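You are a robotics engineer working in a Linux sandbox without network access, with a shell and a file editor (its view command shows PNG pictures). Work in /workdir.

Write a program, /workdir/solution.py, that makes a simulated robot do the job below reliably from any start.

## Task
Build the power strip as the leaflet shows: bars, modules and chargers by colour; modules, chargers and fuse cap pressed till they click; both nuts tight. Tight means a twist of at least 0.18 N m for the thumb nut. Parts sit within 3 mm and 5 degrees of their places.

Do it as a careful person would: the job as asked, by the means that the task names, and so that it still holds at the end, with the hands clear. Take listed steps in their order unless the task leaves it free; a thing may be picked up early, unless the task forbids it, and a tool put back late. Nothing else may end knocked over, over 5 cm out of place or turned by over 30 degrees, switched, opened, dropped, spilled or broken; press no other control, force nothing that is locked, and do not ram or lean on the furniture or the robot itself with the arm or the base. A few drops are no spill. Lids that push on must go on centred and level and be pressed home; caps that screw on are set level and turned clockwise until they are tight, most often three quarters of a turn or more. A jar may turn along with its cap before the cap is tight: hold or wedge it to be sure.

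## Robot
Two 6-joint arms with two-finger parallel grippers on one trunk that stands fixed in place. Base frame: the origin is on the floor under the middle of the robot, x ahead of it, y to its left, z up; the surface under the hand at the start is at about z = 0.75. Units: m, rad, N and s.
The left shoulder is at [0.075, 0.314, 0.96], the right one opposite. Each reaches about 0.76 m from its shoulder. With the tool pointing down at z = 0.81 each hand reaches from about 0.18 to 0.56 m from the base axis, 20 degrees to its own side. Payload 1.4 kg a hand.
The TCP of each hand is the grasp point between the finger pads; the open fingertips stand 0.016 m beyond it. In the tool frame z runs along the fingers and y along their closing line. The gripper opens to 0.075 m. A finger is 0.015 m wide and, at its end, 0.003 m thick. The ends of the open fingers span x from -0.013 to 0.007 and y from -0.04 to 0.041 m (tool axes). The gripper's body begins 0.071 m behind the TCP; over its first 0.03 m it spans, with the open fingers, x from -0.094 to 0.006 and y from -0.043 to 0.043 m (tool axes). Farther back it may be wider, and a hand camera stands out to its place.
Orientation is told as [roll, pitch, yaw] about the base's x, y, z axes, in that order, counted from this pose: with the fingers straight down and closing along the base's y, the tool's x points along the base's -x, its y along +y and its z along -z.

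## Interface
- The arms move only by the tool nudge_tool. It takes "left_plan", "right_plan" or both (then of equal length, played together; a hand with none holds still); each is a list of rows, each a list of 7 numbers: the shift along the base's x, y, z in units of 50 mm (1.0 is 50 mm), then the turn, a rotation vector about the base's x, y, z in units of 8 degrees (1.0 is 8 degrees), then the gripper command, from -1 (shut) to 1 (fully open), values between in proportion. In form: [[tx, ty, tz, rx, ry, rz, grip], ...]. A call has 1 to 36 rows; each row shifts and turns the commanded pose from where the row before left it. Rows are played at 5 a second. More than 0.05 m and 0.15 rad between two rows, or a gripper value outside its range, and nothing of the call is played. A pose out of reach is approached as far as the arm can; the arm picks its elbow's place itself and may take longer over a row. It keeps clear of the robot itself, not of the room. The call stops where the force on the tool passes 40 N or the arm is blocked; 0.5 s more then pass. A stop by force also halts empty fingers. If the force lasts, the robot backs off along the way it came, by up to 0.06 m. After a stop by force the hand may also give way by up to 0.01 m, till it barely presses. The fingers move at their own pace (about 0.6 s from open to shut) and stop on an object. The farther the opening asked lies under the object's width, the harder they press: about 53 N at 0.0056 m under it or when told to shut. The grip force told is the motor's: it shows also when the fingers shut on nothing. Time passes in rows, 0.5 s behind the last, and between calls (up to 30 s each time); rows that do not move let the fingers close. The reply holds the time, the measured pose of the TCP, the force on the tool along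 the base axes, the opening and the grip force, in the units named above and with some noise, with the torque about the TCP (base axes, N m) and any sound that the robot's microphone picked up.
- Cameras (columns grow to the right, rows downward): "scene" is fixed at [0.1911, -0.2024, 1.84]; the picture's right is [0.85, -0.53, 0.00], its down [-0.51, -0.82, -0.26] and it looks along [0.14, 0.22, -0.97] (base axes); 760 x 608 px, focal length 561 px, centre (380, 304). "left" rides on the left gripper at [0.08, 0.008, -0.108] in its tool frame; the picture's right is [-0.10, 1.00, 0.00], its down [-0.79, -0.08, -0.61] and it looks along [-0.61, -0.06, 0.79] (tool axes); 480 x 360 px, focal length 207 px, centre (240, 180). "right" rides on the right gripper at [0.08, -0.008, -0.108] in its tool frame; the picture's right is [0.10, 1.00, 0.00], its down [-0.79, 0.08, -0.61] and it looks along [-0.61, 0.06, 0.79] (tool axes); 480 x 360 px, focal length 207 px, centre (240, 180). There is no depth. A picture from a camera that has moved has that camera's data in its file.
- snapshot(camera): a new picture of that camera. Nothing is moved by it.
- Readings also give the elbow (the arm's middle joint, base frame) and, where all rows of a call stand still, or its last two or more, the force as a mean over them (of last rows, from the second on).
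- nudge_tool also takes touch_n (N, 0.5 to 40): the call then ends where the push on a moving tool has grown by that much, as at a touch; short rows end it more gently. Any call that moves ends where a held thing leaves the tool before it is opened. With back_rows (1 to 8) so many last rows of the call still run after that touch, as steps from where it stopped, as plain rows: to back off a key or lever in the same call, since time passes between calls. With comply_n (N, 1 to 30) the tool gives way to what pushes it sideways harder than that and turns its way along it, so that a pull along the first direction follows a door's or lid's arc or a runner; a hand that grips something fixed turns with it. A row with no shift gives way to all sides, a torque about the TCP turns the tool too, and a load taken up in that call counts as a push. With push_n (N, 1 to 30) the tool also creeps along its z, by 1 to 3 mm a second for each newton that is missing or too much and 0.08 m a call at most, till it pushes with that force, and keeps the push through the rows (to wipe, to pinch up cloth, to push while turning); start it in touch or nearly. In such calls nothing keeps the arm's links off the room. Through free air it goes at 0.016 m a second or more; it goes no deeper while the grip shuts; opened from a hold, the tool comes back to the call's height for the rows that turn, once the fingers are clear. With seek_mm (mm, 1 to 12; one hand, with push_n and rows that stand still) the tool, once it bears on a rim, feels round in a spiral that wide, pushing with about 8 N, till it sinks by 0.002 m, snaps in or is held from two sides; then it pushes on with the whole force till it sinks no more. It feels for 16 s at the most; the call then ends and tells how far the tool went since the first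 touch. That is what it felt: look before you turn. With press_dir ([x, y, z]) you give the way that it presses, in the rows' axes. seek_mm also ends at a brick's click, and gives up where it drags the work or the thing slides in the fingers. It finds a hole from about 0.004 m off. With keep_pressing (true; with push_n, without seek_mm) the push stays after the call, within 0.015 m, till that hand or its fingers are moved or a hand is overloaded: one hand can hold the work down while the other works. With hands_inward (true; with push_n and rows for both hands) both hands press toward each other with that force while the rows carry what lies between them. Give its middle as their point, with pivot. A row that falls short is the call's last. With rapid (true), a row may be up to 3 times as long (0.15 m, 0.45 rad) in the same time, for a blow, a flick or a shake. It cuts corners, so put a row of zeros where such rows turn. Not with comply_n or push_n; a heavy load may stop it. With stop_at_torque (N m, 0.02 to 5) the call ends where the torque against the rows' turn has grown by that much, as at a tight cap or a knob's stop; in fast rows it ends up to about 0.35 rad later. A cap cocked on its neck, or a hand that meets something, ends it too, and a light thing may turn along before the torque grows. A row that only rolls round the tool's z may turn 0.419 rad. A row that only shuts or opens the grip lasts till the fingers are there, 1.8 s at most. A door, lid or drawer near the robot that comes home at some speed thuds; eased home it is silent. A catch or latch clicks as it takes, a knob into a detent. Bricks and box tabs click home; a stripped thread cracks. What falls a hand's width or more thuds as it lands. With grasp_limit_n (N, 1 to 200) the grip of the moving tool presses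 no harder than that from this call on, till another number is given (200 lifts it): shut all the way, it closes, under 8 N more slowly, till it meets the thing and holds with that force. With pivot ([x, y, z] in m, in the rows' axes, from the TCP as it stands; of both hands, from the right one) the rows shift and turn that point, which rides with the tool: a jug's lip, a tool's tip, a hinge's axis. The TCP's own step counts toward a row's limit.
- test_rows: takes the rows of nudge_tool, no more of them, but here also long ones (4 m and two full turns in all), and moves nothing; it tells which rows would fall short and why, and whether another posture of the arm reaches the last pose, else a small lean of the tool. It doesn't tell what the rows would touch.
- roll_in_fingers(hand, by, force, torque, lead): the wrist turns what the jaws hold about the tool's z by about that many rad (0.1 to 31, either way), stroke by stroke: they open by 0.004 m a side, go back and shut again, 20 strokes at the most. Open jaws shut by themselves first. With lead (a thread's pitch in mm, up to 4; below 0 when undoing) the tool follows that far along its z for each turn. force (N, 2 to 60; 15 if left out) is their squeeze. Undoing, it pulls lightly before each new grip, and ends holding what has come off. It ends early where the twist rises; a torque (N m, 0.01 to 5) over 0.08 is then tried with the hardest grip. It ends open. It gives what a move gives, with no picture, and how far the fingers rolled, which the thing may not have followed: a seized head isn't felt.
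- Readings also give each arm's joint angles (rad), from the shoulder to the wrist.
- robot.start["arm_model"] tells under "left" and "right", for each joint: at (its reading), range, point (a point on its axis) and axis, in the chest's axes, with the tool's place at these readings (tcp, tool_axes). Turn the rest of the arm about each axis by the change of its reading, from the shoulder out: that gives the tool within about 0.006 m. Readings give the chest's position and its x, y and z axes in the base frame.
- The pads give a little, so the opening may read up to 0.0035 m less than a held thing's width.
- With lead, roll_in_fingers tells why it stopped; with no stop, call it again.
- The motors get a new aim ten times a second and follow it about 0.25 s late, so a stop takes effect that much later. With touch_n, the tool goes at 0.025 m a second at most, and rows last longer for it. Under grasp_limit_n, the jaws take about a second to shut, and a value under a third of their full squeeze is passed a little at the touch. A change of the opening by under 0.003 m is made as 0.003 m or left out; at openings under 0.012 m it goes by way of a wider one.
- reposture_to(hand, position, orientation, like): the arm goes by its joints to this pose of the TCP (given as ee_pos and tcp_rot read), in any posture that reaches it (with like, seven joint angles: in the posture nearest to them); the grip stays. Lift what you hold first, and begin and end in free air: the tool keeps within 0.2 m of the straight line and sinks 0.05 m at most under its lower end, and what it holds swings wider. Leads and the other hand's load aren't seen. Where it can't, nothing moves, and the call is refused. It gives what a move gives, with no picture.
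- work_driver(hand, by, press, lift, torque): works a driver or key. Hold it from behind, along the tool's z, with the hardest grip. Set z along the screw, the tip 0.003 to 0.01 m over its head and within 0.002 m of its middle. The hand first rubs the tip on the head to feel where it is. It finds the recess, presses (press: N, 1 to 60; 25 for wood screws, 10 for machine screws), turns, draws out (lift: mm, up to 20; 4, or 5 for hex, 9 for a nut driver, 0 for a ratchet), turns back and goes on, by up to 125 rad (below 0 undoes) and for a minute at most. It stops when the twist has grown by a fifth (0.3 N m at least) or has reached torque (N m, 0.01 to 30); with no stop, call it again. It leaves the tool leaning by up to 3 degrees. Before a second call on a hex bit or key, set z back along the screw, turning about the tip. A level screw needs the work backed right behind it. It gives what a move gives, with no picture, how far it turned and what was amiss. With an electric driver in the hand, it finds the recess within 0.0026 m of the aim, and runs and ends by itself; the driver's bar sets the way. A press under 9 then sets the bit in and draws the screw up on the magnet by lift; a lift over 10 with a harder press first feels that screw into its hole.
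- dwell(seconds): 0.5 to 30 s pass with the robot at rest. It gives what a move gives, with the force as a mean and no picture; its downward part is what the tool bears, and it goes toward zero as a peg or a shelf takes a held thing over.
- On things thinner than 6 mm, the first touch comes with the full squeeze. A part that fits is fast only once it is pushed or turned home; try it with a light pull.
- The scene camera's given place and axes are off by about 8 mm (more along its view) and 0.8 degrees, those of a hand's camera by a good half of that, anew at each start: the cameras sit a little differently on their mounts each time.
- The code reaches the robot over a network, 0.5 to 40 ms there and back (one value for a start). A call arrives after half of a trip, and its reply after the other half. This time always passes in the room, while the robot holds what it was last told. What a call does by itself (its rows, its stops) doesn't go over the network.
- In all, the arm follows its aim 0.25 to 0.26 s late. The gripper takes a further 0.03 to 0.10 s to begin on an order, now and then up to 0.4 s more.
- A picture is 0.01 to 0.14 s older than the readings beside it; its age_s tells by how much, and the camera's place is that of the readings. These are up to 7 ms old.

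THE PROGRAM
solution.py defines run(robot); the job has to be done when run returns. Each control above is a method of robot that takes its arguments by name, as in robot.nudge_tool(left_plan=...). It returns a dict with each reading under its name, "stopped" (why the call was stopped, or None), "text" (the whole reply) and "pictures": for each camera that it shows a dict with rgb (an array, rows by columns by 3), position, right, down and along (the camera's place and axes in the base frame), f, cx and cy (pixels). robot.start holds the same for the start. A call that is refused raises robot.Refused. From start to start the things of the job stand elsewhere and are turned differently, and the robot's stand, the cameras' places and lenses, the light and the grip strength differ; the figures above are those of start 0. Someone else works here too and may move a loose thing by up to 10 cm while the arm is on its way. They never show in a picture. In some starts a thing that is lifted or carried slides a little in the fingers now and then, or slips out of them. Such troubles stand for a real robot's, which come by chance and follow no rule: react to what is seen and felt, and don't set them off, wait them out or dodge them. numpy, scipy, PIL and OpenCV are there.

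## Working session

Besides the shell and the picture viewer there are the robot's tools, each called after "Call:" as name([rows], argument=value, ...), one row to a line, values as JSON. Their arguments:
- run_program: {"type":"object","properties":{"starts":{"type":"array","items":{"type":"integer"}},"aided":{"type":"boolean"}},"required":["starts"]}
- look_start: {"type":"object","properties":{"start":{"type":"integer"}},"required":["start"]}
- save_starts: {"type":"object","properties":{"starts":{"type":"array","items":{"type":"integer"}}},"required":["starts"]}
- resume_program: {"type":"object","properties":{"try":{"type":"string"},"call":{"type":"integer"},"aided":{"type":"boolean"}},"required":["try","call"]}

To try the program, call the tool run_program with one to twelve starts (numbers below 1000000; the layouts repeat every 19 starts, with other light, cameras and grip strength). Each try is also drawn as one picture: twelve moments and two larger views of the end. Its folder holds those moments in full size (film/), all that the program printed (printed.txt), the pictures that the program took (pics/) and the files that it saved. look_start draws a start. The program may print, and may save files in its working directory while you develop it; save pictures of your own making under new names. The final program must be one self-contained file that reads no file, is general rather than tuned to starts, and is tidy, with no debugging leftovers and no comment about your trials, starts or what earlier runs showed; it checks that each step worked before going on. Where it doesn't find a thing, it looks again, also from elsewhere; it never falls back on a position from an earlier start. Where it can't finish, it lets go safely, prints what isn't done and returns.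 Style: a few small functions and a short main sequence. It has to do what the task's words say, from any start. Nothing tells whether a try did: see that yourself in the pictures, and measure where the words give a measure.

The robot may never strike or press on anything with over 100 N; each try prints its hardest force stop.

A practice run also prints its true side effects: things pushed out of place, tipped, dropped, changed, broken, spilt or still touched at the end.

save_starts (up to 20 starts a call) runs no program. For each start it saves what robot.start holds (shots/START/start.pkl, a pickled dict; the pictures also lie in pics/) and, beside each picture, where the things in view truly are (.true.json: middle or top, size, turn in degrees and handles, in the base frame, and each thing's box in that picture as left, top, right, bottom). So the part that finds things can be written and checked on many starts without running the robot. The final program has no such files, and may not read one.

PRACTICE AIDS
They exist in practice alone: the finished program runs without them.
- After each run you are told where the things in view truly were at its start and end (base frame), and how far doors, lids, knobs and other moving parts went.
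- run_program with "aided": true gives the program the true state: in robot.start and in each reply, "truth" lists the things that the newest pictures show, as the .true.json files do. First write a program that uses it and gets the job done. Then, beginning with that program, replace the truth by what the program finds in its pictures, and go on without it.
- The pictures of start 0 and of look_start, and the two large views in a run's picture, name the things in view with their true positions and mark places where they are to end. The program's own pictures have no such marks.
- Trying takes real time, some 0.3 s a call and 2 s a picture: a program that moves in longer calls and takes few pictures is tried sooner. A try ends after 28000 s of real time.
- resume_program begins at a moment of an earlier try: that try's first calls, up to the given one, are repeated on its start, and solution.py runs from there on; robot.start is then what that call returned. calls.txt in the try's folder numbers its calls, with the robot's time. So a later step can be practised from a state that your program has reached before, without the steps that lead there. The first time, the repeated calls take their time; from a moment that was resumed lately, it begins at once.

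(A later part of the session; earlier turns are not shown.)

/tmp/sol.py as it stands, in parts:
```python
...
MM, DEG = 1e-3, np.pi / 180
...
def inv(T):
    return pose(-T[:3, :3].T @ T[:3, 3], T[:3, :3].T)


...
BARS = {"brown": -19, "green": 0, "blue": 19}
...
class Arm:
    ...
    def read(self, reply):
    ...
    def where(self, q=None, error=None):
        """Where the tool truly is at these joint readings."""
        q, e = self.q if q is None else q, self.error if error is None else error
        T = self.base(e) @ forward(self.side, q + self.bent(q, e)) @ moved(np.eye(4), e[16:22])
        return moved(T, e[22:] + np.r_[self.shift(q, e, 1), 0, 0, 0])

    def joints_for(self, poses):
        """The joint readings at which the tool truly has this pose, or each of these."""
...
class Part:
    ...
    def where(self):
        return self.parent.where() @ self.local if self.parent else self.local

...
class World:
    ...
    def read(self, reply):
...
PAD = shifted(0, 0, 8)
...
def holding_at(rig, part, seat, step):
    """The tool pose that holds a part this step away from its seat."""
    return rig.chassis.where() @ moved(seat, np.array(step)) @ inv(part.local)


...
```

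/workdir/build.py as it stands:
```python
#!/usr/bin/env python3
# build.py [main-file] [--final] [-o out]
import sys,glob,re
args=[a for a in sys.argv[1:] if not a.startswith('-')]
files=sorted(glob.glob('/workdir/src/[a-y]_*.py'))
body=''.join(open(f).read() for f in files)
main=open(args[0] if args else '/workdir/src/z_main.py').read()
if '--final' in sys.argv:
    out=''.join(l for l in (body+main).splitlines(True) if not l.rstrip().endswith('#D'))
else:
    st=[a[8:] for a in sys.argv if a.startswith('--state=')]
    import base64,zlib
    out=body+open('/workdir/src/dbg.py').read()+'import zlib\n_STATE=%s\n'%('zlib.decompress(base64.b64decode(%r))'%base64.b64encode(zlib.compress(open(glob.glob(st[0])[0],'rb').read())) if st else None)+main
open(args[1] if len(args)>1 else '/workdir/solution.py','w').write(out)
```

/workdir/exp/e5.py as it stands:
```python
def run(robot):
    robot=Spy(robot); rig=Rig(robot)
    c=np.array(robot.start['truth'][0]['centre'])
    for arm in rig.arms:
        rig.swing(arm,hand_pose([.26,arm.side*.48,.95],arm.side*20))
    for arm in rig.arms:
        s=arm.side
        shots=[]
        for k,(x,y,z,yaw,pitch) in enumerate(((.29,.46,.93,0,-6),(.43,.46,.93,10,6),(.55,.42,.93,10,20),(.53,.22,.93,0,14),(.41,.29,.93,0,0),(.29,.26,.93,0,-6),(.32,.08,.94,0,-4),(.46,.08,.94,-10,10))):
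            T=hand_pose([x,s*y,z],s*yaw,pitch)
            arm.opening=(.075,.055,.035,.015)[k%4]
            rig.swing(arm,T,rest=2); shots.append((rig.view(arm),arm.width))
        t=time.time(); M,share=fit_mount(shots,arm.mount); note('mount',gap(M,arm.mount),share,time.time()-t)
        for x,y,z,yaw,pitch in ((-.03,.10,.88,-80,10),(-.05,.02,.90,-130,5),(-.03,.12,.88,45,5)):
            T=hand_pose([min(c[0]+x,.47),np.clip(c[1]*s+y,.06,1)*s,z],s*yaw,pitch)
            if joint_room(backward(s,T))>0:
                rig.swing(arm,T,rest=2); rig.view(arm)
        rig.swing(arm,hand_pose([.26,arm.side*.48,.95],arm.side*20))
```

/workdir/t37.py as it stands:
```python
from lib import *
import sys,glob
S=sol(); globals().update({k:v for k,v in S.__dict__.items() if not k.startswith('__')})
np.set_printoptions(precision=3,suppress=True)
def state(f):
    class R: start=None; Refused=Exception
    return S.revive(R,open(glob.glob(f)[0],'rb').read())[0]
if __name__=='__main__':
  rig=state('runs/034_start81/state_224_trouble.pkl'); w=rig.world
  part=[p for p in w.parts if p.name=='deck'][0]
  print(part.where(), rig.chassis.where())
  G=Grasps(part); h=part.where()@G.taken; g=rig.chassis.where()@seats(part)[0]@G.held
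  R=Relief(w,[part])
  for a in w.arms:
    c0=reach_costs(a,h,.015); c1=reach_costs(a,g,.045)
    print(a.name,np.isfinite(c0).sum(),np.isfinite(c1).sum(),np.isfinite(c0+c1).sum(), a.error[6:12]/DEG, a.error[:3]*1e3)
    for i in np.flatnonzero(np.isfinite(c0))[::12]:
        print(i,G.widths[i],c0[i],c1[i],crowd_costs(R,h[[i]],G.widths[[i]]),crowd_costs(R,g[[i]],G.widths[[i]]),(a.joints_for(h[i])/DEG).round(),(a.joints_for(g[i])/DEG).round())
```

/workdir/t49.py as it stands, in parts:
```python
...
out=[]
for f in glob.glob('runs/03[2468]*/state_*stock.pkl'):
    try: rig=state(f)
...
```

```bash
cd /workdir && ./st 038_start129 'install green bar' 75 'route|KEEP|miss|^see (left|right) (chassis|blue|deck|face|red|grey|white)' 170
```

```text
===== install green bar
way green bar 3.768 [(0, 2392, 3)] 4 3
#95 169.5 r 18 at [261.4 -479.1 949.9] lag [-2.8 -0. -0.1] F [1.2 0.3 -0.1] w 20.0
#96 172.3 l 11 at [543.4 208.3 813.6] lag [-2.5 1.2 -1.7] F [-3.1 1.3 0. ] w 28.4 felt [23.3 -10.3 5.6 -1.9 -5.3 -1. ]
#97 shot 48 left
see left green bar 234 0.94 False [1.1 0.9 -0.2 -0.3 0. 0.1]
#98 173.6 l 3 at [541.4 208.1 792.3] lag [-2.4 0.9 -3.6] F [0.3 0. 0.1] w 17.5
#99 shot 49 left
see left green bar 229 0.97 False [-0.4 -0.1 0.1 -0.1 0.1 -0.2]
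#100 174.9 l 3 at [541.1 209. 771.3] lag [-2.1 1.7 -2.4] F [-1.6 0. 0.3] w 17.5 felt [13.9 -2.8 4.2 -0.8 -2.6 -0.4]
#101 shot 50 left
see left green bar 193 0.97 False [0.2 -0.2 0.2 -0.1 0. -0.1]
 TRUE green bar est [541.7 208.9 760.9] 85.3 true {[0.54, 0.209, 0.761], 'yaw': -94.0, 'tilt': 0}
#102 176.7 l 2 {G: 15} at [540.7 210.2 768.1] lag [-2. 0.3 0.7] F [1.3 -0.4 -0. ] w 2.7
#103 177.6 l 2 {G: 200} at [540.7 210.2 768.1] lag [-2. 0.3 0.7] F [1. 0. 0.1] w 2.7
#104 179.6 l 7 at [538.4 210.7 795.3] lag [2.8 -0.8 8.2] F [-0.2 -0.2 -1.6] w 2.7
#105 shot 51 left
see left green bar 134 0.83 False [0.1 -0. 0. -0.1 0. -0.1]
 TRUE green bar est [538.4 209.6 787.8] 85.7 true {[0.536, 0.21, 0.788], 'yaw': -94.0, 'tilt': 0}
in hand [-1.1 0.1 -4. -0. -0.2 -0.1] 0.0027
#106 183.6 l 16 at [381.2 35.7 819.1] lag [-0.8 0.8 -1.8] F [-0.4 0.2 -0.1] w 2.7
#107 188.0 r 19 at [403.6 -190.5 889.8] lag [0.5 1.6 -0.7] F [-1.8 -0.7 -0.1] w 20.0 felt [12.6 3.1 2.9 1.2 -2.9 0.1]
#108 shot 52 right
see right green bar 272 0.5 False [0. 0. 0. 0. 0. 0.]
#109 shot 53 left
see left green bar 134 0.87 False [0. 0. 0. 0. 0. 0.]
see left brown bar 63 1.0 False [-0. 0. -0. 0. 0. 0.]
#110 shot 54 left
see left green bar 67 0.88 False [-0. -0. 0. -0.1 0. 0. ]
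see left brown bar 63 1.0 False [-0. 0. -0. -0. 0. -0.]
#111 shot 55 right
see right green bar 63 0.85 False [-0.4 -1.4 1. -0.3 -0.1 -0.1]
#112 190.3 l 3 at [380.2 36.9 803. ] lag [1.4 0.7 0.2] F [-2.1 1.6 -0.5] w 2.7 felt [13.7 -13.1 2.9 -3.1 -3.1 -0.5]
 off 45.1 [-1.3 -1.9 27.7 -0.3 0.2 -0.2] [0. 0.] False [-2.1 1.6 -0.5]
#113 shot 56 left
see left green bar 63 0.93 False [0. 0. 0. 0. 0. 0.]
see left brown bar 57 1.0 False [0. 0. 0. 0. 0. -0.]
#114 shot 57 right
see right green bar 64 0.8 False [-0.1 -0.4 0.2 -0.1 0. 0. ]
#115 191.9 l 3 at [382.8 35.2 799.4] lag [-0.4 -0. -0.7] F [-0.6 0.1 -0.9] w 2.7
 off 28.0 [0.7 0.5 23.7 0.2 -0.2 0. ] [0. 0.] False [-0.6 0.1 -0.9]
#116 shot 58 left
see left green bar 60 0.95 False [0. 0. 0. 0. 0. 0.]
see left brown bar 57 1.0 False [0. 0. 0. 0. 0. -0.]
#117 shot 59 right
see right green bar 64 0.82 False [-0.1 -0.2 0.1 -0.1 -0. -0. ]
#118 193.5 l 3 at [383. 35. 796.9] lag [-0.6 0.9 -1.4] F [0. 0. -1.4] w 2.7
 off 24.0 [0.9 0.7 20.9 0.2 -0.1 -0. ] [0. 0.] False [0. 0. -1.4]
#119 shot 60 left
see left green bar 61 0.92 False [0. 0. 0. 0. 0. 0.]
see left brown bar 56 1.0 False [-0. 0. -0. 0. 0. 0.]
#120 shot 61 right
see right green bar 64 0.83 False [-0. -0.2 0.1 -0.1 0. 0.1]
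#121 195.1 l 3 at [382.8 34.4 795.2] lag [-1.6 2.6 -3.1] F [0.5 0.1 -0.8] w 2.7
 off 21.2 [1.7 0.5 19.2 0.4 -0.3 -0.2] [0. 0.] False [0.5 0.1 -0.8]
#122 shot 62 left
see left green bar 61 0.89 False [0. 0. 0. 0. 0. 0.]
see left brown bar 55 1.0 False [-0. 0. -0. 0. 0. 0.]
#123 shot 63 right
see right green bar 64 0.83 False [-0. 0. -0. -0. -0.2 -0.2]
#124 196.8 l 3 at [383.2 34.5 795.4] lag [-0.4 2.4 -2.4] F [-1.6 1.3 -0.1] w 2.7 felt [12.1 -12.1 4.2 -2.8 -2.7 -0.7]
 off 20.7 [1.6 0.9 19.4 0.3 -0.4 -0.1] [0. 0.] False [-1.6 1.3 -0.1]
#125 shot 64 left
see left green bar 60 0.87 False [0. 0. 0. 0. 0. 0.]
see left brown bar 55 1.0 False [-0. 0. -0. 0. 0. 0.]
#126 shot 65 right
see right green bar 64 0.81 False [-0. -0. -0. -0.1 -0.1 -0.1]
#127 198.4 l 3 at [384. 33.9 794.3] lag [-2.3 4.2 -4.7] F [0.3 -1.3 0.8] w 2.7
 off 20.8 [2.2 1.7 18.2 0.8 -0.8 -0. ] [0. 0.] False [0.3 -1.3 0.8]
#128 shot 66 left
see left green bar 60 0.91 False [0. 0. 0. 0. 0. 0.]
see left brown bar 57 1.0 False [0. -0. 0. 0. 0. -0.]
#129 shot 67 right
see right green bar 64 0.83 False [-0.1 -0.2 0.1 -0.1 -0.2 -0.2]
#130 200.1 l 3 at [382.6 37.1 802.6] lag [1.4 1.5 5.4] F [0.8 -0.8 0.5] w 2.7 felt [-7.6 4.2 -6.9 1.3 2.1 0.2]
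```

```bash
cd /workdir && export OMP_NUM_THREADS=1 && sed -n '/install green bar/,/install blue bar/p' runs/038_start129/log.txt | grep -E "^  off.*True|TROUBLE|PRESSED|PLACED|TRUE" | cut -c1-110 | awk 'NR<22 || NR>70'; sed -n '/#108 shot/,/#110/p' runs/038_start129/log.txt; python3 sh.py 038_start129 52 53 65 64 -s 2 -k 2
```

```text
  TRUE green bar est [541.7 208.9 760.9] 85.3 true {'centre': [0.54, 0.209, 0.761], 'size': [0.289, 0.003, 0.0
  TRUE green bar est [538.4 209.6 787.8] 85.7 true {'centre': [0.536, 0.21, 0.788], 'size': [0.289, 0.003, 0.0
  off 20.6 [ 0.4  0.4 26.4  0.2 -0.1 -0. ] [-0.  0.] True [ 0.8 -0.8  0.5]
  off 11.8 [-1.3 -2.1 12.7 -1.7  0.5 -0.1] [ 0.  -0.4] True [-0.1 -2.5 -1.4]
  off 10.8 [ 0.5 -2.1 11.6 -1.6  0.1 -0.3] [0.5 0.4] True [-0.5 -1.9 -2.3]
  off 11.0 [ 0.7 -2.1 12.  -1.9  0.  -0.4] [-1.  -0.1] True [-0.3 -1.1  0. ]
  off 12.0 [ 2.7 -2.  11.5 -1.9 -0.5 -0.8] [ 0.9 -0.5] True [-1.4 -3.3 -3. ]
  off 13.1 [ 2.5 -2.  14.1 -2.  -0.6 -0.6] [-0.3  0.8] True [-0.9 -2.4 -0.4]
  off 15.1 [ 3.4  3.2 20.9 -1.4 -1.4  0.2] [-0.6 -0.8] True [-2.9 -4.7 -1. ]
  off 22.8 [-3.4 -1.4 27.1 -0.2  1.7  0.2] [1.6 0.3] True [ 0.5  0.  -0.3]
  off 32.8 [ 0.3 -4.5 22.4  1.3 -3.7 -0.4] [-1.3  0.5] True [ 0.8 -0.6  0. ]
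  off 35.4 [-4.  -6.6 23.7  1.5 -4.9 -0.7] [ 0.6 -1.1] True [ 1.  -1.1  0. ]
  off 37.2 [-2.6 -6.5 23.9  2.1 -5.6 -1. ] [0.5 1.1] True [ 0.6 -0.7 -0.4]
  off 41.5 [-6.4 -9.5 26.2  1.7 -6.5 -1.4] [-1.4 -0.6] True [ 0.3  0.1 -0.6]
  off 41.6 [-6.7 -9.7 26.7  2.1 -6.3 -1.3] [ 1.6 -0.4] True [ 1.  -1.1 -0.5]
  off 44.4 [ -6.8 -11.7  27.8   2.2  -7.1  -1.6] [-1.   1.2] True [ 1.2 -1.  -0.6]
TROUBLE green bar it does not go in
  off 20.6 [ 0.6  2.3 26.1  0.1  0.5 -0. ] [-0.  0.] True [ 0.7 -0.6 -0.7]
  off 20.1 [ 1.2  0.9 27.6 -0.  -0.2  0.2] [ 0.1 -0.4] True [ 0.   0.4 -1.2]
  off 16.3 [ 2.2  0.6 21.8 -0.2 -0.2 -0. ] [0.8 0.4] True [ 1.7 -1.3 -0.5]
  off 18.0 [-1.5 -0.7 20.6 -0.5  0.3  0.1] [-1.6 -0.1] True [-0.1  0.7 -1.3]
  off 8.8 [-0.6  0.  10.2  0.3 -0.4 -0.1] [-2.8  0.4] True [-0.4 -1.4 -1.1]
  off 9.5 [ 0.3 -0.1 13.7  0.3 -0.4  0.3] [ 1.4 -1. ] True [ 0.5 -0.7 -1.6]
  off 9.2 [ 0.2 -0.5 12.7  0.2 -0.3  0. ] [1.  1.1] True [-0.2 -0.2 -1. ]
  off 8.8 [-0.9  1.4 12.1  0.5 -0.8 -0.1] [-3.1 -0.6] True [-0.3 -1.1 -1.4]
  off 10.2 [ 0.1 -0.  16.8  0.2 -0.4  0.3] [ 3.7 -0.3] True [-0.2  0.9 -1.6]
  off 10.1 [-0.9 -0.6 11.7 -0.1  0.2 -0.3] [-2.3  1.1] True [-2.6  2.6 -1. ]
TROUBLE green bar it does not go in
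  off 20.9 [ 1.2 -0.3 27.8 -0.2 -0.1 -0.2] [-0.  0.] True [ 4.1 -2.4 -1.4]
  off 9.9 [-1.3 -3.1 13.6 -0.1 -0.1 -0.1] [ 0.1 -0.4] True [-1.3  0.5 -1.2]
PRESSED False 5 [ 0.6 -2.9 -0.2 -0.6 -1.7 -0.7]
PLACED green bar True [-0.8 -1.9 -3.6 -1.7 -0.2 -0. ]
  TRUE green bar est [380.5  38.4 763.4] 94.3 true {'centre': [0.375, 0.036, 0.766], 'size': [0.289, 0.003, 0.
  TRUE chassis est [382.4  37.8 785.5] -85.7 true {'centre': [0.382, 0.038, 0.784], 'size': [0.39, 0.074, 0.06
#108 shot 52 right
see right chassis 500 0.66 False [-0.7 -0.3  1.5 -0.1 -0.1 -0. ]
see right green bar 272 0.5 False [0. 0. 0. 0. 0. 0.]
#109 shot 53 left
see left green bar 134 0.87 False [0. 0. 0. 0. 0. 0.]
see left chassis 436 0.98 False [-0.1 -0.8  0.2  0.   0.   0. ]
see left brown bar 63 1.0 False [-0.  0. -0.  0.  0.  0.]
#110 shot 54 left
```

View /workdir/v/a.png

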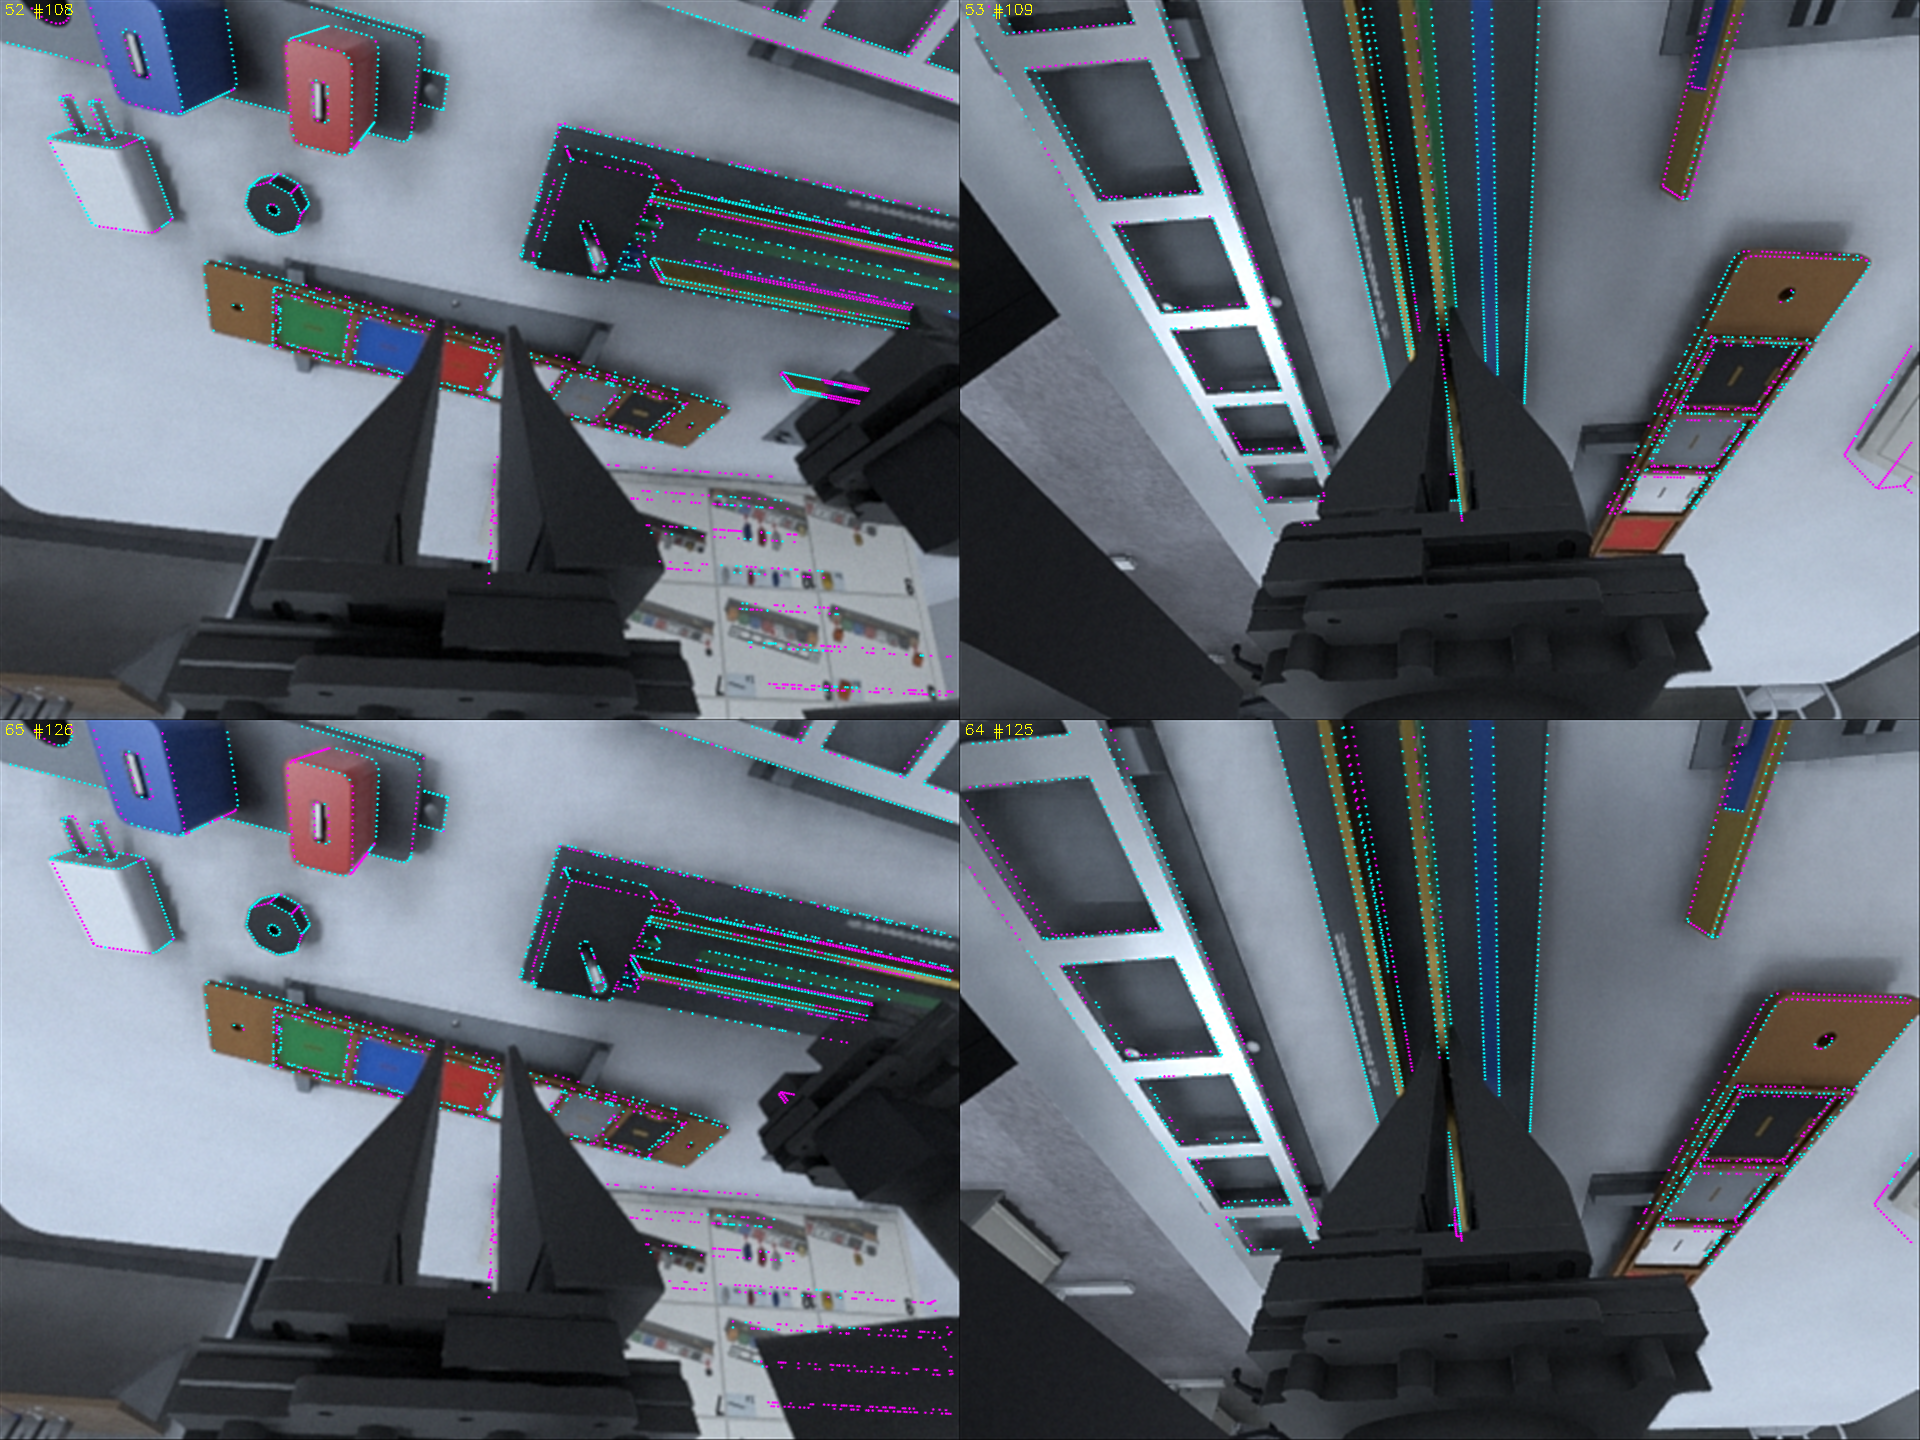

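```bash
cd /workdir && export OMP_NUM_THREADS=1; sed -n '/#130 200/,/TROUBLE/p' runs/038_start129/log.txt | grep -E "^  off|^#[0-9]+ [0-9]|right green" | head -66 | sed -E 's/ +/ /g; s/ felt.*//' | cut -c1-110 | paste - - - | cut -c1-230; sed -n '/install green bar/,/install blue bar/p' runs/038_start129/log.txt | tail -32 | sed -E 's/ +/ /g; s/ felt.*//' | cut -c1-200
```

```text
#130 200.1 l 3 at [382.6 37.1 802.6] lag [1.4 1.5 5.4] F [ 0.8 -0.8 0.5] w 2.7	 off 20.6 [ 0.4 0.4 26.4 0.2 -0.1 -0. ] [-0. 0.] True [ 0.8 -0.8 0.5]	see right green bar 64 0.89 False [ 0. 0.2 -0.1 -0. -0.2 -0.2]
#133 201.7 l 3 at [383. 37. 801.7] lag [-1.4 1.7 -3. ] F [-0.1 1. 0. ] w 2.7	 off 27.1 [ 0.4 0.8 25.5 0.5 -0.4 0. ] [-0. 0.] False [-0.1 1. 0. ]	see right green bar 64 0.89 False [ 0. 0.2 -0.1 -0.1 -0.1 -0.1]
#136 203.3 l 3 at [380.4 39.7 793.8] lag [-1.1 -1.4 -0.4] F [-2.6 2.3 0.6] w 2.7	 off 26.9 [-2.6 -1.7 17.7 -0.3 0.2 0. ] [-0. 0.] False [-2.6 2.3 0.6]	see right green bar 64 0.86 False [ 0. 0. -0. -0.1 0.1 0.1]
#139 204.9 l 3 at [381.6 39.1 794.6] lag [-1.2 -1.7 -5.1] F [ 0.8 -2.4 0.8] w 2.7	 off 19.1 [-1.9 -0.5 18.5 0. 0.2 0.1] [-0. 0.] False [ 0.8 -2.4 0.8]	see right green bar 64 0.83 False [ 0. -0.1 0. -0.2 0.2 0.3]
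#142 206.5 l 3 at [380.8 38.7 792.2] lag [-0.5 0.5 -6.1] F [-0.1 -0.1 1. ] w 2.7	 off 19.9 [-1.6 -1.3 16.1 0.1 0.5 -0. ] [-0. 0.] False [-0.1 -0.1 1. ]	see right green bar 64 0.84 False [-0. 0.1 -0.1 -0.2 0.3 0.4]
#145 208.2 l 3 at [380.4 40.3 790.4] lag [ 0.8 -1.3 -0.4] F [ 1.2 -1.3 0.6] w 2.7	 off 18.7 [-3.2 -1.5 14.3 0.1 1. -0.2] [-0. 0.] False [ 1.2 -1.3 0.6]	see right green bar 64 0.72 False [-0.1 0.2 -0.1 -0.2 0.7 0.7]
#148 209.8 l 3 at [380.9 40.5 792. ] lag [ 0.9 -2.5 -1.9] F [-0.3 0. -0.1] w 2.7	 off 19.1 [-3.2 -1. 16. -0.1 1. -0. ] [-0. 0.] False [-0.3 0. -0.1]	see right green bar 65 0.85 False [-0. 0.1 -0.1 -0.1 0.1 0.2]
#151 211.4 l 3 at [380.9 39.6 791.1] lag [ 0.6 -2.1 -5.9] F [ 0.1 -0.3 2.7] w 2.7	 off 19.2 [-2.3 -1.1 15.1 -0. 1.1 -0. ] [-0. 0.] False [ 0.1 -0.3 2.7]	see right green bar 65 0.85 False [-0. 0.1 -0.1 -0.2 0.3 0.4]
#154 213.0 l 3 at [381.2 39.5 790.7] lag [ 1.1 -2.4 -0.8] F [ 1.3 -1.2 0. ] w 2.7	 off 19.0 [-2. -0.8 14.8 0. 1.2 -0. ] [-0. 0.] False [ 1.3 -1.2 0. ]	see right green bar 65 0.83 False [-0. 0.1 -0.1 -0.2 0.4 0.5]
#157 214.6 l 3 at [381.5 38.8 791.5] lag [ 1.1 -2.2 -1.2] F [-0.5 -0.6 0.4] w 2.7	 off 19.3 [-1.2 -0.6 15.6 0.1 1. 0. ] [-0. 0.] False [-0.5 -0.6 0.4]	see right green bar 65 0.86 False [-0. 0. -0. -0.1 0. 0. ]
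#160 216.3 l 3 at [381.5 38.8 791.5] lag [ 1.3 -2.7 -2.4] F [ 0. -1. 0.3] w 2.7	 off 18.2 [-1.2 -0.5 15.7 0. 0.9 -0. ] [-0. 0.] False [ 0. -1. 0.3]	see right green bar 65 0.86 False [-0. 0. -0. -0.1 0. 0.1]
#163 217.8 l 3 at [381.9 38.5 789.8] lag [ 0.5 -2.1 -5.8] F [-1.4 -0.5 0.4] w 2.7	 off 18.2 [-0.9 -0.1 14. -0. 1.2 -0. ] [-0. 0.] False [-1.4 -0.5 0.4]	see right green bar 65 0.86 False [-0. 0.1 -0.1 -0.2 0.4 0.4]
#166 219.4 l 3 at [382. 38.7 790.4] lag [ 0.9 -2.9 -1.4] F [-0.1 -0.5 0.8] w 2.7	 off 18.2 [-0.9 -0. 14.6 -0.1 1.4 0. ] [-0. 0.] False [-0.1 -0.5 0.8]	see right green bar 65 0.89 False [-0. 0. -0. -0.1 0.1 0.1]
#169 221.0 l 3 at [381.5 38.7 789.5] lag [ 0.7 -2.6 -5.8] F [-0.7 0.8 0.6] w 2.7	 off 18.1 [-1. -0.5 13.8 0.1 1.3 -0. ] [-0. 0.] False [-0.7 0.8 0.6]	see right green bar 65 0.91 False [-0. 0.1 -0.1 -0.1 0.2 0.2]
#172 222.6 l 3 at [382. 38.8 789.3] lag [ 1. -3.2 -0.8] F [ 0.6 -1.2 0.1] w 2.7	 off 17.8 [-1. -0. 13.6 0.2 1.4 -0. ] [-0. 0.] False [ 0.6 -1.2 0.1]	see right green bar 65 0.89 False [-0. 0.1 -0.1 -0.2 0.3 0.4]
#175 224.2 l 3 at [381.7 38.7 787.2] lag [ 0.5 -2.7 -3.6] F [-0.6 0.7 0.3] w 2.7	 off 18.0 [-0.8 -0.3 11.6 0.2 1.4 0.1] [-0. 0.] False [-0.6 0.7 0.3]	see right green bar 65 0.77 False [-0.1 0.2 -0.1 -0.2 0.7 0.8]
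#178 225.8 l 3 at [381.9 39. 788. ] lag [ 1. -3.2 0. ] F [ 0.7 -1.5 0.1] w 2.7	 off 17.5 [-0.8 -0.1 12.4 0.1 1.6 -0. ] [-0. 0.] False [ 0.7 -1.5 0.1]	see right green bar 65 0.79 False [-0.1 0.2 -0.1 -0.2 0.6 0.7]
#181 227.4 l 3 at [381.9 38.5 788.9] lag [ 0.9 -2.5 -0.1] F [ 0.1 -0.9 -0.6] w 2.7	 off 18.3 [ 0. -0.1 13.4 0.1 1.2 0. ] [-0. 0.] False [ 0.1 -0.9 -0.6]	see right green bar 66 0.88 False [-0.1 0.2 -0.1 -0.2 0.6 0.6]
#184 229.0 l 3 at [381.7 38.8 789.2] lag [ 1.1 -2.5 -0.6] F [ 0.6 -0.6 -0.6] w 2.7	 off 18.1 [-0.1 -0.2 13.8 0.1 0.8 0.2] [-0. 0.] False [ 0.6 -0.6 -0.6]	see right green bar 66 0.91 False [-0.1 0.1 -0.1 -0.2 0.6 0.6]
#187 230.6 l 3 at [381.9 39.1 789.3] lag [ 0.9 -2.7 -1.3] F [ 0. -0.8 0.2] w 2.7	 off 17.8 [-0.2 -0. 13.9 0.1 1.3 0. ] [-0. 0.] False [ 0. -0.8 0.2]	see right green bar 66 0.92 False [-0.1 0.1 -0.1 -0.1 0.1 0.1]
#190 232.1 l 3 at [381.5 39.7 787.5] lag [ 0.6 -2.6 -4.7] F [ 1.9 -0.5 0. ] w 2.5	 off 17.4 [-0.7 -0.3 12.2 0. 1. 0.1] [-0. 0.] False [ 1.9 -0.5 0. ]	see right green bar 66 0.87 False [-0.1 0.1 -0.1 -0.2 0.7 0.8]
#193 233.7 l 3 at [382. 40. 786.6] lag [ 0.7 -3.2 0.8] F [ 0.9 -0.1 -0.2] w 2.5	 off 17.2 [-0.7 0.2 11.3 0.1 1.2 -0. ] [-0. 0.] False [ 0.9 -0.1 -0.2]	see right green bar 67 0.79 False [-0.2 0.1 -0.1 -0.2 0.6 0.7]
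see left chassis 366 0.88 False [-0.2 0.2 -0.3 0.1 0.1 0.1]
see left face plate 500 0.83 False [-0.9 0.8 -1.7 -0. -0.7 -0.6]
see left brown bar 49 1.0 False [ 0.1 -0.1 0. 0. -0. -0. ]
#1829 shot 1172 right
see right chassis 500 0.76 False [ 0. -0. -0. -0. 0. 0.]
see right green bar 77 0.94 False [ 0.3 0.5 0. -0. -0.2 -0.4]
#1830 1146.1 l 2 at [379.3 36.9 776.7] lag [-3.6 12.9 -4.6] F [-3.2 1.6 0.8] w 2.5
 off [ 0.9 -2.9 2. -0.3 -0.3 -0.6]
#1831 1147.4 l 4 at [380. 36.1 774.5] lag [ -2.4 8.5 -13. ] F [-0.3 0.7 3.1] w 2.5
#1832 1148.5 l 3 at [379.1 37. 774.9] lag [-6.8 9.2 -0.1] F [ 1.8 -1. 0.5] w 2.5
#1833 shot 1173 left
see left green bar 75 0.9 False [0. 0. 0. 0. 0. 0.]
see left chassis 345 0.89 False [-0.2 0.4 -0.5 0.1 0.1 0.2]
see left brown bar 49 1.0 False [ 0. -0. 0. -0. -0. -0.]
#1834 shot 1174 right
see right chassis 500 0.77 False [ 0.1 -0. -0.1 -0. 0.1 -0.1]
see right green bar 79 0.93 False [ 0.3 0.4 -0.1 0.2 -0.4 -1. ]
PRESSED False 5 [ 0.6 -2.9 -0.2 -0.6 -1.7 -0.7]
#1835 1150.1 l 2 {'grasp_limit_n': 200} at [379.4 35.9 776. ] lag [-7.1 10.4 -1.5] F [ 0.8 -0.6 0. ] w 9.2
#1837 1150.9 l 5 at [379.3 35.9 775.9] lag [-0.6 3.1 -0.5] F [ 0.3 -0.6 0.3] w 9.2 left hand out of reach, approached as far as the arm can: row 1 (row 1: joint 4 at its end (1 is at the shoulder); sh
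#1838 shot 1175 left
see left chassis 357 0.77 False [ 0. 0.3 -0.4 0. 0.2 0.1]
see left brown bar 46 1.0 False [-0. 0.1 -0.1 -0. 0. 0. ]
see left green bar 92 0.8 False [ 2.3 -0. -0.3 -0.3 -0.3 -1.7]
#1839 shot 1176 right
see right chassis 500 0.7 False [-0. -0.1 -0. -0. 0. 0. ]
see right green bar 73 0.82 False [ 0. -2.7 1. -0.6 0.4 1.1]
PLACED green bar True [-0.8 -1.9 -3.6 -1.7 -0.2 -0. ]
 TRUE green bar est [380.5 38.4 763.4] 94.3 true {'centre': [0.375, 0.036, 0.766], 'size': [0.289, 0.003, 0.018], 'yaw': -85.0, 'tilt': 40, 'foot_top_z': [0.758, 0.774]}
 TRUE chassis est [382.4 37.8 785.5] -85.7 true {'centre': [0.382, 0.038, 0.784], 'size': [0.39, 0.074, 0.069], 'yaw': -85.0, 'tilt': 0, 'foot_top_z': [0.75, 0.819]}
KEEP 1839 green bar RSS 309 cpu 310
===== install blue bar
```

```bash
cd /workdir && export OMP_NUM_THREADS=1 && grep -c "out of reach" runs/03[468]*/log.txt | grep -v ":0"; grep "out of reach" runs/038_start129/log.txt | sed -E 's/ +/ /g' | awk 'NR<3 || NR%40==0' | cut -c1-520; grep -n -E "TROUBLE" runs/038_start129/log.txt | head -5; grep -n "out of reach" runs/038_start129/log.txt | cut -d: -f1 | tr '\n' ' ' | cut -c1-600
```

```text
runs/034_start79/log.txt:19
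runs/034_start85/log.txt:2
runs/034_start87/log.txt:3
runs/036_start100/log.txt:167
runs/036_start105/log.txt:55
runs/036_start113/log.txt:1
runs/036_start96/log.txt:3
runs/036_start99/log.txt:2
runs/038_start121/log.txt:1
runs/038_start129/log.txt:36
#497 399.6 l 3 at [381.7 46.6 795.4] lag [ 17.3 -11.8 -2.7] F [-3.1 2.1 0.3] w 2.7 left hand out of reach, approached as far as the arm can: row 1 (row 1: the arm would meet the other arm; short by 0.004 m and 0.017 rad)
#502 403.1 l 3 at [378.5 46.1 794.3] lag [ 3.5 0. -1.7] F [-0.9 0.4 0.6] w 2.5 left hand out of reach, approached as far as the arm can: row 1 (row 1: joint 4 at its end (1 is at the shoulder); short by 0.005 m and 0.052 rad)
2024:TROUBLE green bar it does not go in
2918:TROUBLE green bar it does not go in
3946:TROUBLE green bar it does not go in
4713:TROUBLE green bar it does not go in
5480:TROUBLE green bar it does not go in
1788 1798 1807 1816 1825 1834 1843 1852 1861 1870 1879 1888 1897 1906 1915 1924 1933 1943 1952 1962 1972 1982 1992 2002 2012 2022 2034 2754 2889 2898 2907 2916 2927 2929 5717 5734 
```

```bash
cd /workdir && export OMP_NUM_THREADS=1 && sed -n '/^def light/,$p' lib.py; cat > t51.py <<'EOF'
from t37 import *
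for f in ['runs/038_start129/state_*over_brown_bar.pkl','runs/038_start129/state_107_over_green_bar.pkl','runs/038_start129/state_*_over_blue_bar.pkl']:
    rig=state(f); a=rig.arms[0]; p=a.held
    print((a.q/DEG).round(), (a.joints_for(holding_at(rig,p,p.seat,Z*0))/DEG).round(), (a.error[6:12]/DEG).round(1), (inv(p.local)@PAD)[:3,3]*1e3, np.arccos(-a.where()[2,2])/DEG)
import re
for d in sorted(glob.glob('runs/03[2468]*')):
    L=open(d+'/log.txt').read().split('\n'); o=[]
    for i,l in enumerate(L):
        if l.startswith('PLACED') and ' bar ' in l:
            try:
                b=eval(L[i+1].split('true ')[1]); c=eval(L[i+2].split('true ')[1]); y=c['yaw']*DEG; e=(np.array(b['centre'])-c['centre'])*1e3
                o.append('%s %.0f,%.0f z%.0f t%d'%(l.split()[1],e[0]*np.cos(y)+e[1]*np.sin(y),-e[0]*np.sin(y)+e[1]*np.cos(y)-BARS[l.split()[1]],b['centre'][2]*1e3,b['tilt'])+' '+re.sub(' +',' ',l[l.index('['):]))
            except Exception as ex: o.append('?')
    print(d[5:],' | '.join(o))
EOF
python3 t51.py
```

```text
def light(run):
    out=[]
    with open(f'/workdir/runs/{run}/shots.pkl','rb') as f:
        while True:
            try: d=pickle.load(f)
            except EOFError: break
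            del d['pic'],d['cov']; out.append(d)
    return out
[-45.  46.  78.  60.   1. -37.] [-45.  50.  81.  52.   2. -37.] [ 0.2 -0.2  0.1 -3.4 -2.1 -4.1] [-0.08   0.037 -0.647] 0.3026225724631393
[-43.  48.  73.  61.   1. -39.] [-43.  53.  76.  54.   1. -39.] [ 0.1 -0.1  0.3 -3.5 -2.  -4. ] [ 1.143  0.076 -1.019] 0.054497581182429276
[-41.  52.  67.  64.   1. -41.] [-41.  55.  71.  57.   1. -41.] [ 0.  -0.3  0.4 -3.5 -2.  -4. ] [ 0.363 -0.07   2.076] 0.33723396683253076
032_start57 brown 0,-0 z767 t0 [-0.2 0.5 1.6 -0.5 0.3 0. ] | green 2,-1 z767 t0 [ 2.2 -0.3 0.4 -0.7 -1.5 0.2] | blue 2,-0 z767 t0 [ 0.9 0.4 -0.2 0.2 -0.7 0. ]
032_start58 brown 1,-0 z767 t0 [-0.2 0.2 -2.1 0.4 -1.2 0.1]
032_start60 
032_start62 
032_start64 brown -2,0 z767 t0 [-0.3 -0.1 -0.4 0.2 0.7 0.2]
032_start68 
032_start74 
032_start75 brown 0,-0 z767 t0 [ 0.6 -0.5 -0. -1. -2.6 0.1] | green 0,0 z767 t0 [-1. -0.2 1.2 -0.7 -1.8 0.1] | blue -1,-1 z767 t0 [ 1.4 -0.5 2.2 0.4 0.7 -0. ]
034_start77 brown -2,7 z766 t40 [-1.4 1.7 -3.8 0.9 -0.1 -0.1] | green -2,0 z767 t0 [-1.3 -0.3 0.7 -1.4 -0.1 0. ] | blue -1,0 z767 t0 [-0.1 0.1 0. 0.2 -0.2 0. ]
034_start79 brown 0,-0 z767 t0 [ 0.4 -0.3 0. 0.2 -0.2 0.1] | green 1,-0 z767 t0 [ 0.1 -0.3 0.1 -0. 0.7 -0.1] | blue -0,0 z767 t0 [ 0.1 0.5 -0.2 1.4 -0.4 -0.1]
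034_start81 brown 1,-0 z767 t0 [ 0.6 -0. -0.4 0.4 -0.1 0. ] | green -1,0 z767 t0 [-0.9 -0.3 0.5 1.2 -0.1 -0.1] | blue -1,0 z767 t0 [-0.9 0. -0.4 2.5 -0.2 0. ]
034_start83 brown -1,-0 z767 t0 [-0.6 -0.5 -0. -0.5 0.3 -0. ]
034_start85 brown 0,-0 z767 t0 [ 0.8 -0.1 -0.9 0.8 -0.3 -0. ] | green -2,0 z767 t0 [-0.8 -0.1 0.3 -0.1 -0.2 0.2] | blue -0,-1 z767 t0 [ 0. -0.2 0.6 1.2 -0.4 -0.2]
034_start86 brown 1,-0 z767 t0 [ 1.1 -0. -0.3 1.1 -0.2 -0. ]
034_start87 brown 0,-0 z767 t0 [ 1. 0. 1. -0.7 0.2 0.1] | green 0,0 z767 t0 [ 0.2 -0.3 0.7 1.1 -0.1 0.1] | blue 1,-1 z767 t0 [ 0.9 0.1 0.2 1.8 -0.3 -0.1]
034_start90 brown 0,-0 z767 t0 [ 0.2 -0.4 0.6 0.2 -0. 0.1] | green -2,-1 z767 t0 [-1.7 -0.3 0.1 0.1 -0.2 0. ] | blue -1,-1 z767 t0 [-0.3 -0.3 0.1 1.3 -0.4 -0.1]
034_start92 brown 2,-0 z767 t0 [ 2.6 -0.1 -0.6 0.8 -0.1 0.1] | green 0,0 z767 t0 [-0.1 0.1 0.9 2. 0. 0.1] | blue 2,-0 z767 t0 [ 0.9 0.5 0.1 1.2 -0.4 -0.1]
034_start93 brown 1,-0 z767 t0 [ 1. -0.2 0.7 0.7 -0.2 0. ] | green -2,0 z767 t0 [-1.9 -0.1 -0.8 0.2 -0.4 0. ] | blue 1,-1 z767 t0 [ 1.6 0. 0.3 1.6 -0.3 -0. ]
036_start100 brown 0,-0 z767 t0 [ 0.3 0.1 -0.5 0.2 0. 0.2] | green 0,0 z767 t0 [ 0.6 -0.2 1. -0.2 0. -0.1] | blue -1,0 z767 t0 [ 0.2 -0.4 -0.3 1.5 -0.4 -0. ]
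036_start102 brown -2,0 z767 t0 [-1.6 -0.3 -0.3 -0.5 0.2 0.2]
036_start104 brown 1,-0 z767 t0 [ 1. -0.1 -0.4 0.2 -0.1 0.1] | green 1,-0 z767 t0 [-0.4 -0.2 0.7 1.3 -0.1 -0. ] | blue -0,0 z767 t0 [-0. 0.4 -0.1 1. -0.3 -0.1]
036_start105 brown 1,-0 z767 t0 [ 0.3 -0.4 -0.6 0.3 -0.2 0. ] | green 0,0 z767 t0 [0.2 0.1 0.6 0.7 0.1 0. ] | blue 1,-0 z767 t0 [ 1.1 -0. 0.1 0.3 -0.3 -0.2]
036_start106 brown 1,-0 z767 t0 [-0.8 -0. 0.1 -0.4 -0. 0.1] | green -0,-1 z767 t0 [-0.4 -0.5 0.4 0.7 -0.2 -0.1] | blue -1,-1 z767 t0 [-0.4 -0.3 0. 0.5 -0.3 -0.1]
036_start107 brown -1,0 z767 t0 [-2. 0.1 0.8 0.5 -0. -0. ] | green 1,-0 z767 t0 [-0.4 -0.2 0.2 -0.2 -0.2 0. ] | blue 1,-0 z767 t0 [ 0.5 0.2 0.3 0.2 -0.4 0.1]
036_start113 brown 1,-0 z767 t0 [-0.8 -0.5 -0.6 -1.2 -0.1 0.2]
036_start96 brown -2,-1 z767 t0 [ 0. -0.7 -0.4 0.1 -0.1 0.1] | green 1,-0 z767 t0 [-1.5 0. 0.7 1.5 -0. -0.1] | blue -2,0 z767 t0 [-0.9 -0.4 0. 1.3 -0.4 -0. ]
036_start98 brown 1,-0 z767 t0 [ 0.7 -0.5 1. -0.3 -0. 0.1] | green -2,-1 z767 t0 [-0.1 -0.5 -0.4 -0.1 0.4 -0. ] | blue -0,0 z767 t0 [-0.3 0.2 0.5 1. -0.2 0. ]
036_start99 brown -1,0 z767 t0 [-0.6 0.4 0.4 0.2 -0. 0. ] | green 1,-1 z767 t0 [ 0.5 -0.1 1.1 0.1 -0.1 0. ] | blue 2,-1 z767 t0 [ 0.1 -0.3 0.6 0.2 -0.1 -0. ]
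038_start116 brown 1,-0 z767 t0 [ 0.2 -0.2 0.9 0.1 0.1 0.2] | green 1,-0 z767 t0 [-0.1 0.5 0.8 0.6 -0.1 -0. ] | blue 1,-0 z767 t0 [ 1.4 0.1 0.5 0.5 -0.3 0.1]
038_start117 brown 1,-0 z767 t0 [ 0.5 -0.2 0.4 0. -0.2 0.1] | green 0,0 z767 t0 [-0.4 0.1 0.3 -0.4 0.5 -0. ] | blue -1,0 z767 t0 [ 0. 0.3 0.7 0.5 -0.1 0.1]
038_start119 brown 1,-0 z767 t0 [ 0.7 0.2 -0.9 -0. 0. 0.1] | green -1,0 z767 t0 [-0.8 -0.2 1. 0.5 -0.1 -0.1] | blue -2,0 z767 t0 [ 0.6 -0.1 -0.3 0.7 -0.4 -0.1]
038_start121 brown -2,0 z767 t0 [-0.8 -0.5 -0.3 -0.4 0. 0.1] | green 1,-0 z767 t0 [ 0.7 0. 0.3 0. -0.9 0.2] | blue -1,-1 z767 t0 [-0.4 -0.5 0.9 -0.2 -0. 0. ]
038_start124 brown 1,-0 z767 t0 [ 0.8 -0.3 -0.7 0.5 -0.1 0.2] | green 1,-0 z767 t0 [ 1.1 -0.2 0.6 1.1 -0. 0.1] | blue -2,-1 z767 t0 [-1.8 -0.2 0.1 0.4 -0.3 -0.1]
038_start125 brown 1,-0 z767 t0 [ 0.7 -0.2 1.2 -0.4 -0.1 0.1] | green 1,-1 z767 t0 [-0.4 -0.4 0.7 1. -0. -0.1] | blue -1,0 z767 t0 [-1.9 0.2 -0.2 0.5 -0.4 0. ]
038_start127 brown 1,-0 z767 t0 [ 0.4 0. 0.9 0. -0. 0. ] | green 1,-0 z767 t0 [ 0.6 -0. 0.8 -0.3 -0.2 0.1] | blue 1,-1 z767 t0 [ 0.9 -0.4 0.4 -0.1 -0.5 -0. ]
038_start129 brown 1,-0 z767 t0 [ 0.7 -0.3 0.2 -0.1 -0.2 0.1] | green 1,-7 z766 t40 [-0.8 -1.9 -3.6 -1.7 -0.2 -0. ] | blue 2,1 z767 t0 [ 0.9 0.3 1. 0. -0. 0. ]
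038_start131 brown 0,-0 z767 t0 [-0.7 -0.3 0.6 0.3 -0.1 0.1] | green 1,-0 z767 t0 [-1. -0.4 0.3 -0.6 -0.2 0.1] | blue 1,-1 z767 t0 [ 0.2 -0.4 0.5 -0. -0.5 -0. ]
038_start132 brown 1,-1 z767 t0 [-1.1 -0.8 -0.9 -0.2 -0. 0.1]
```

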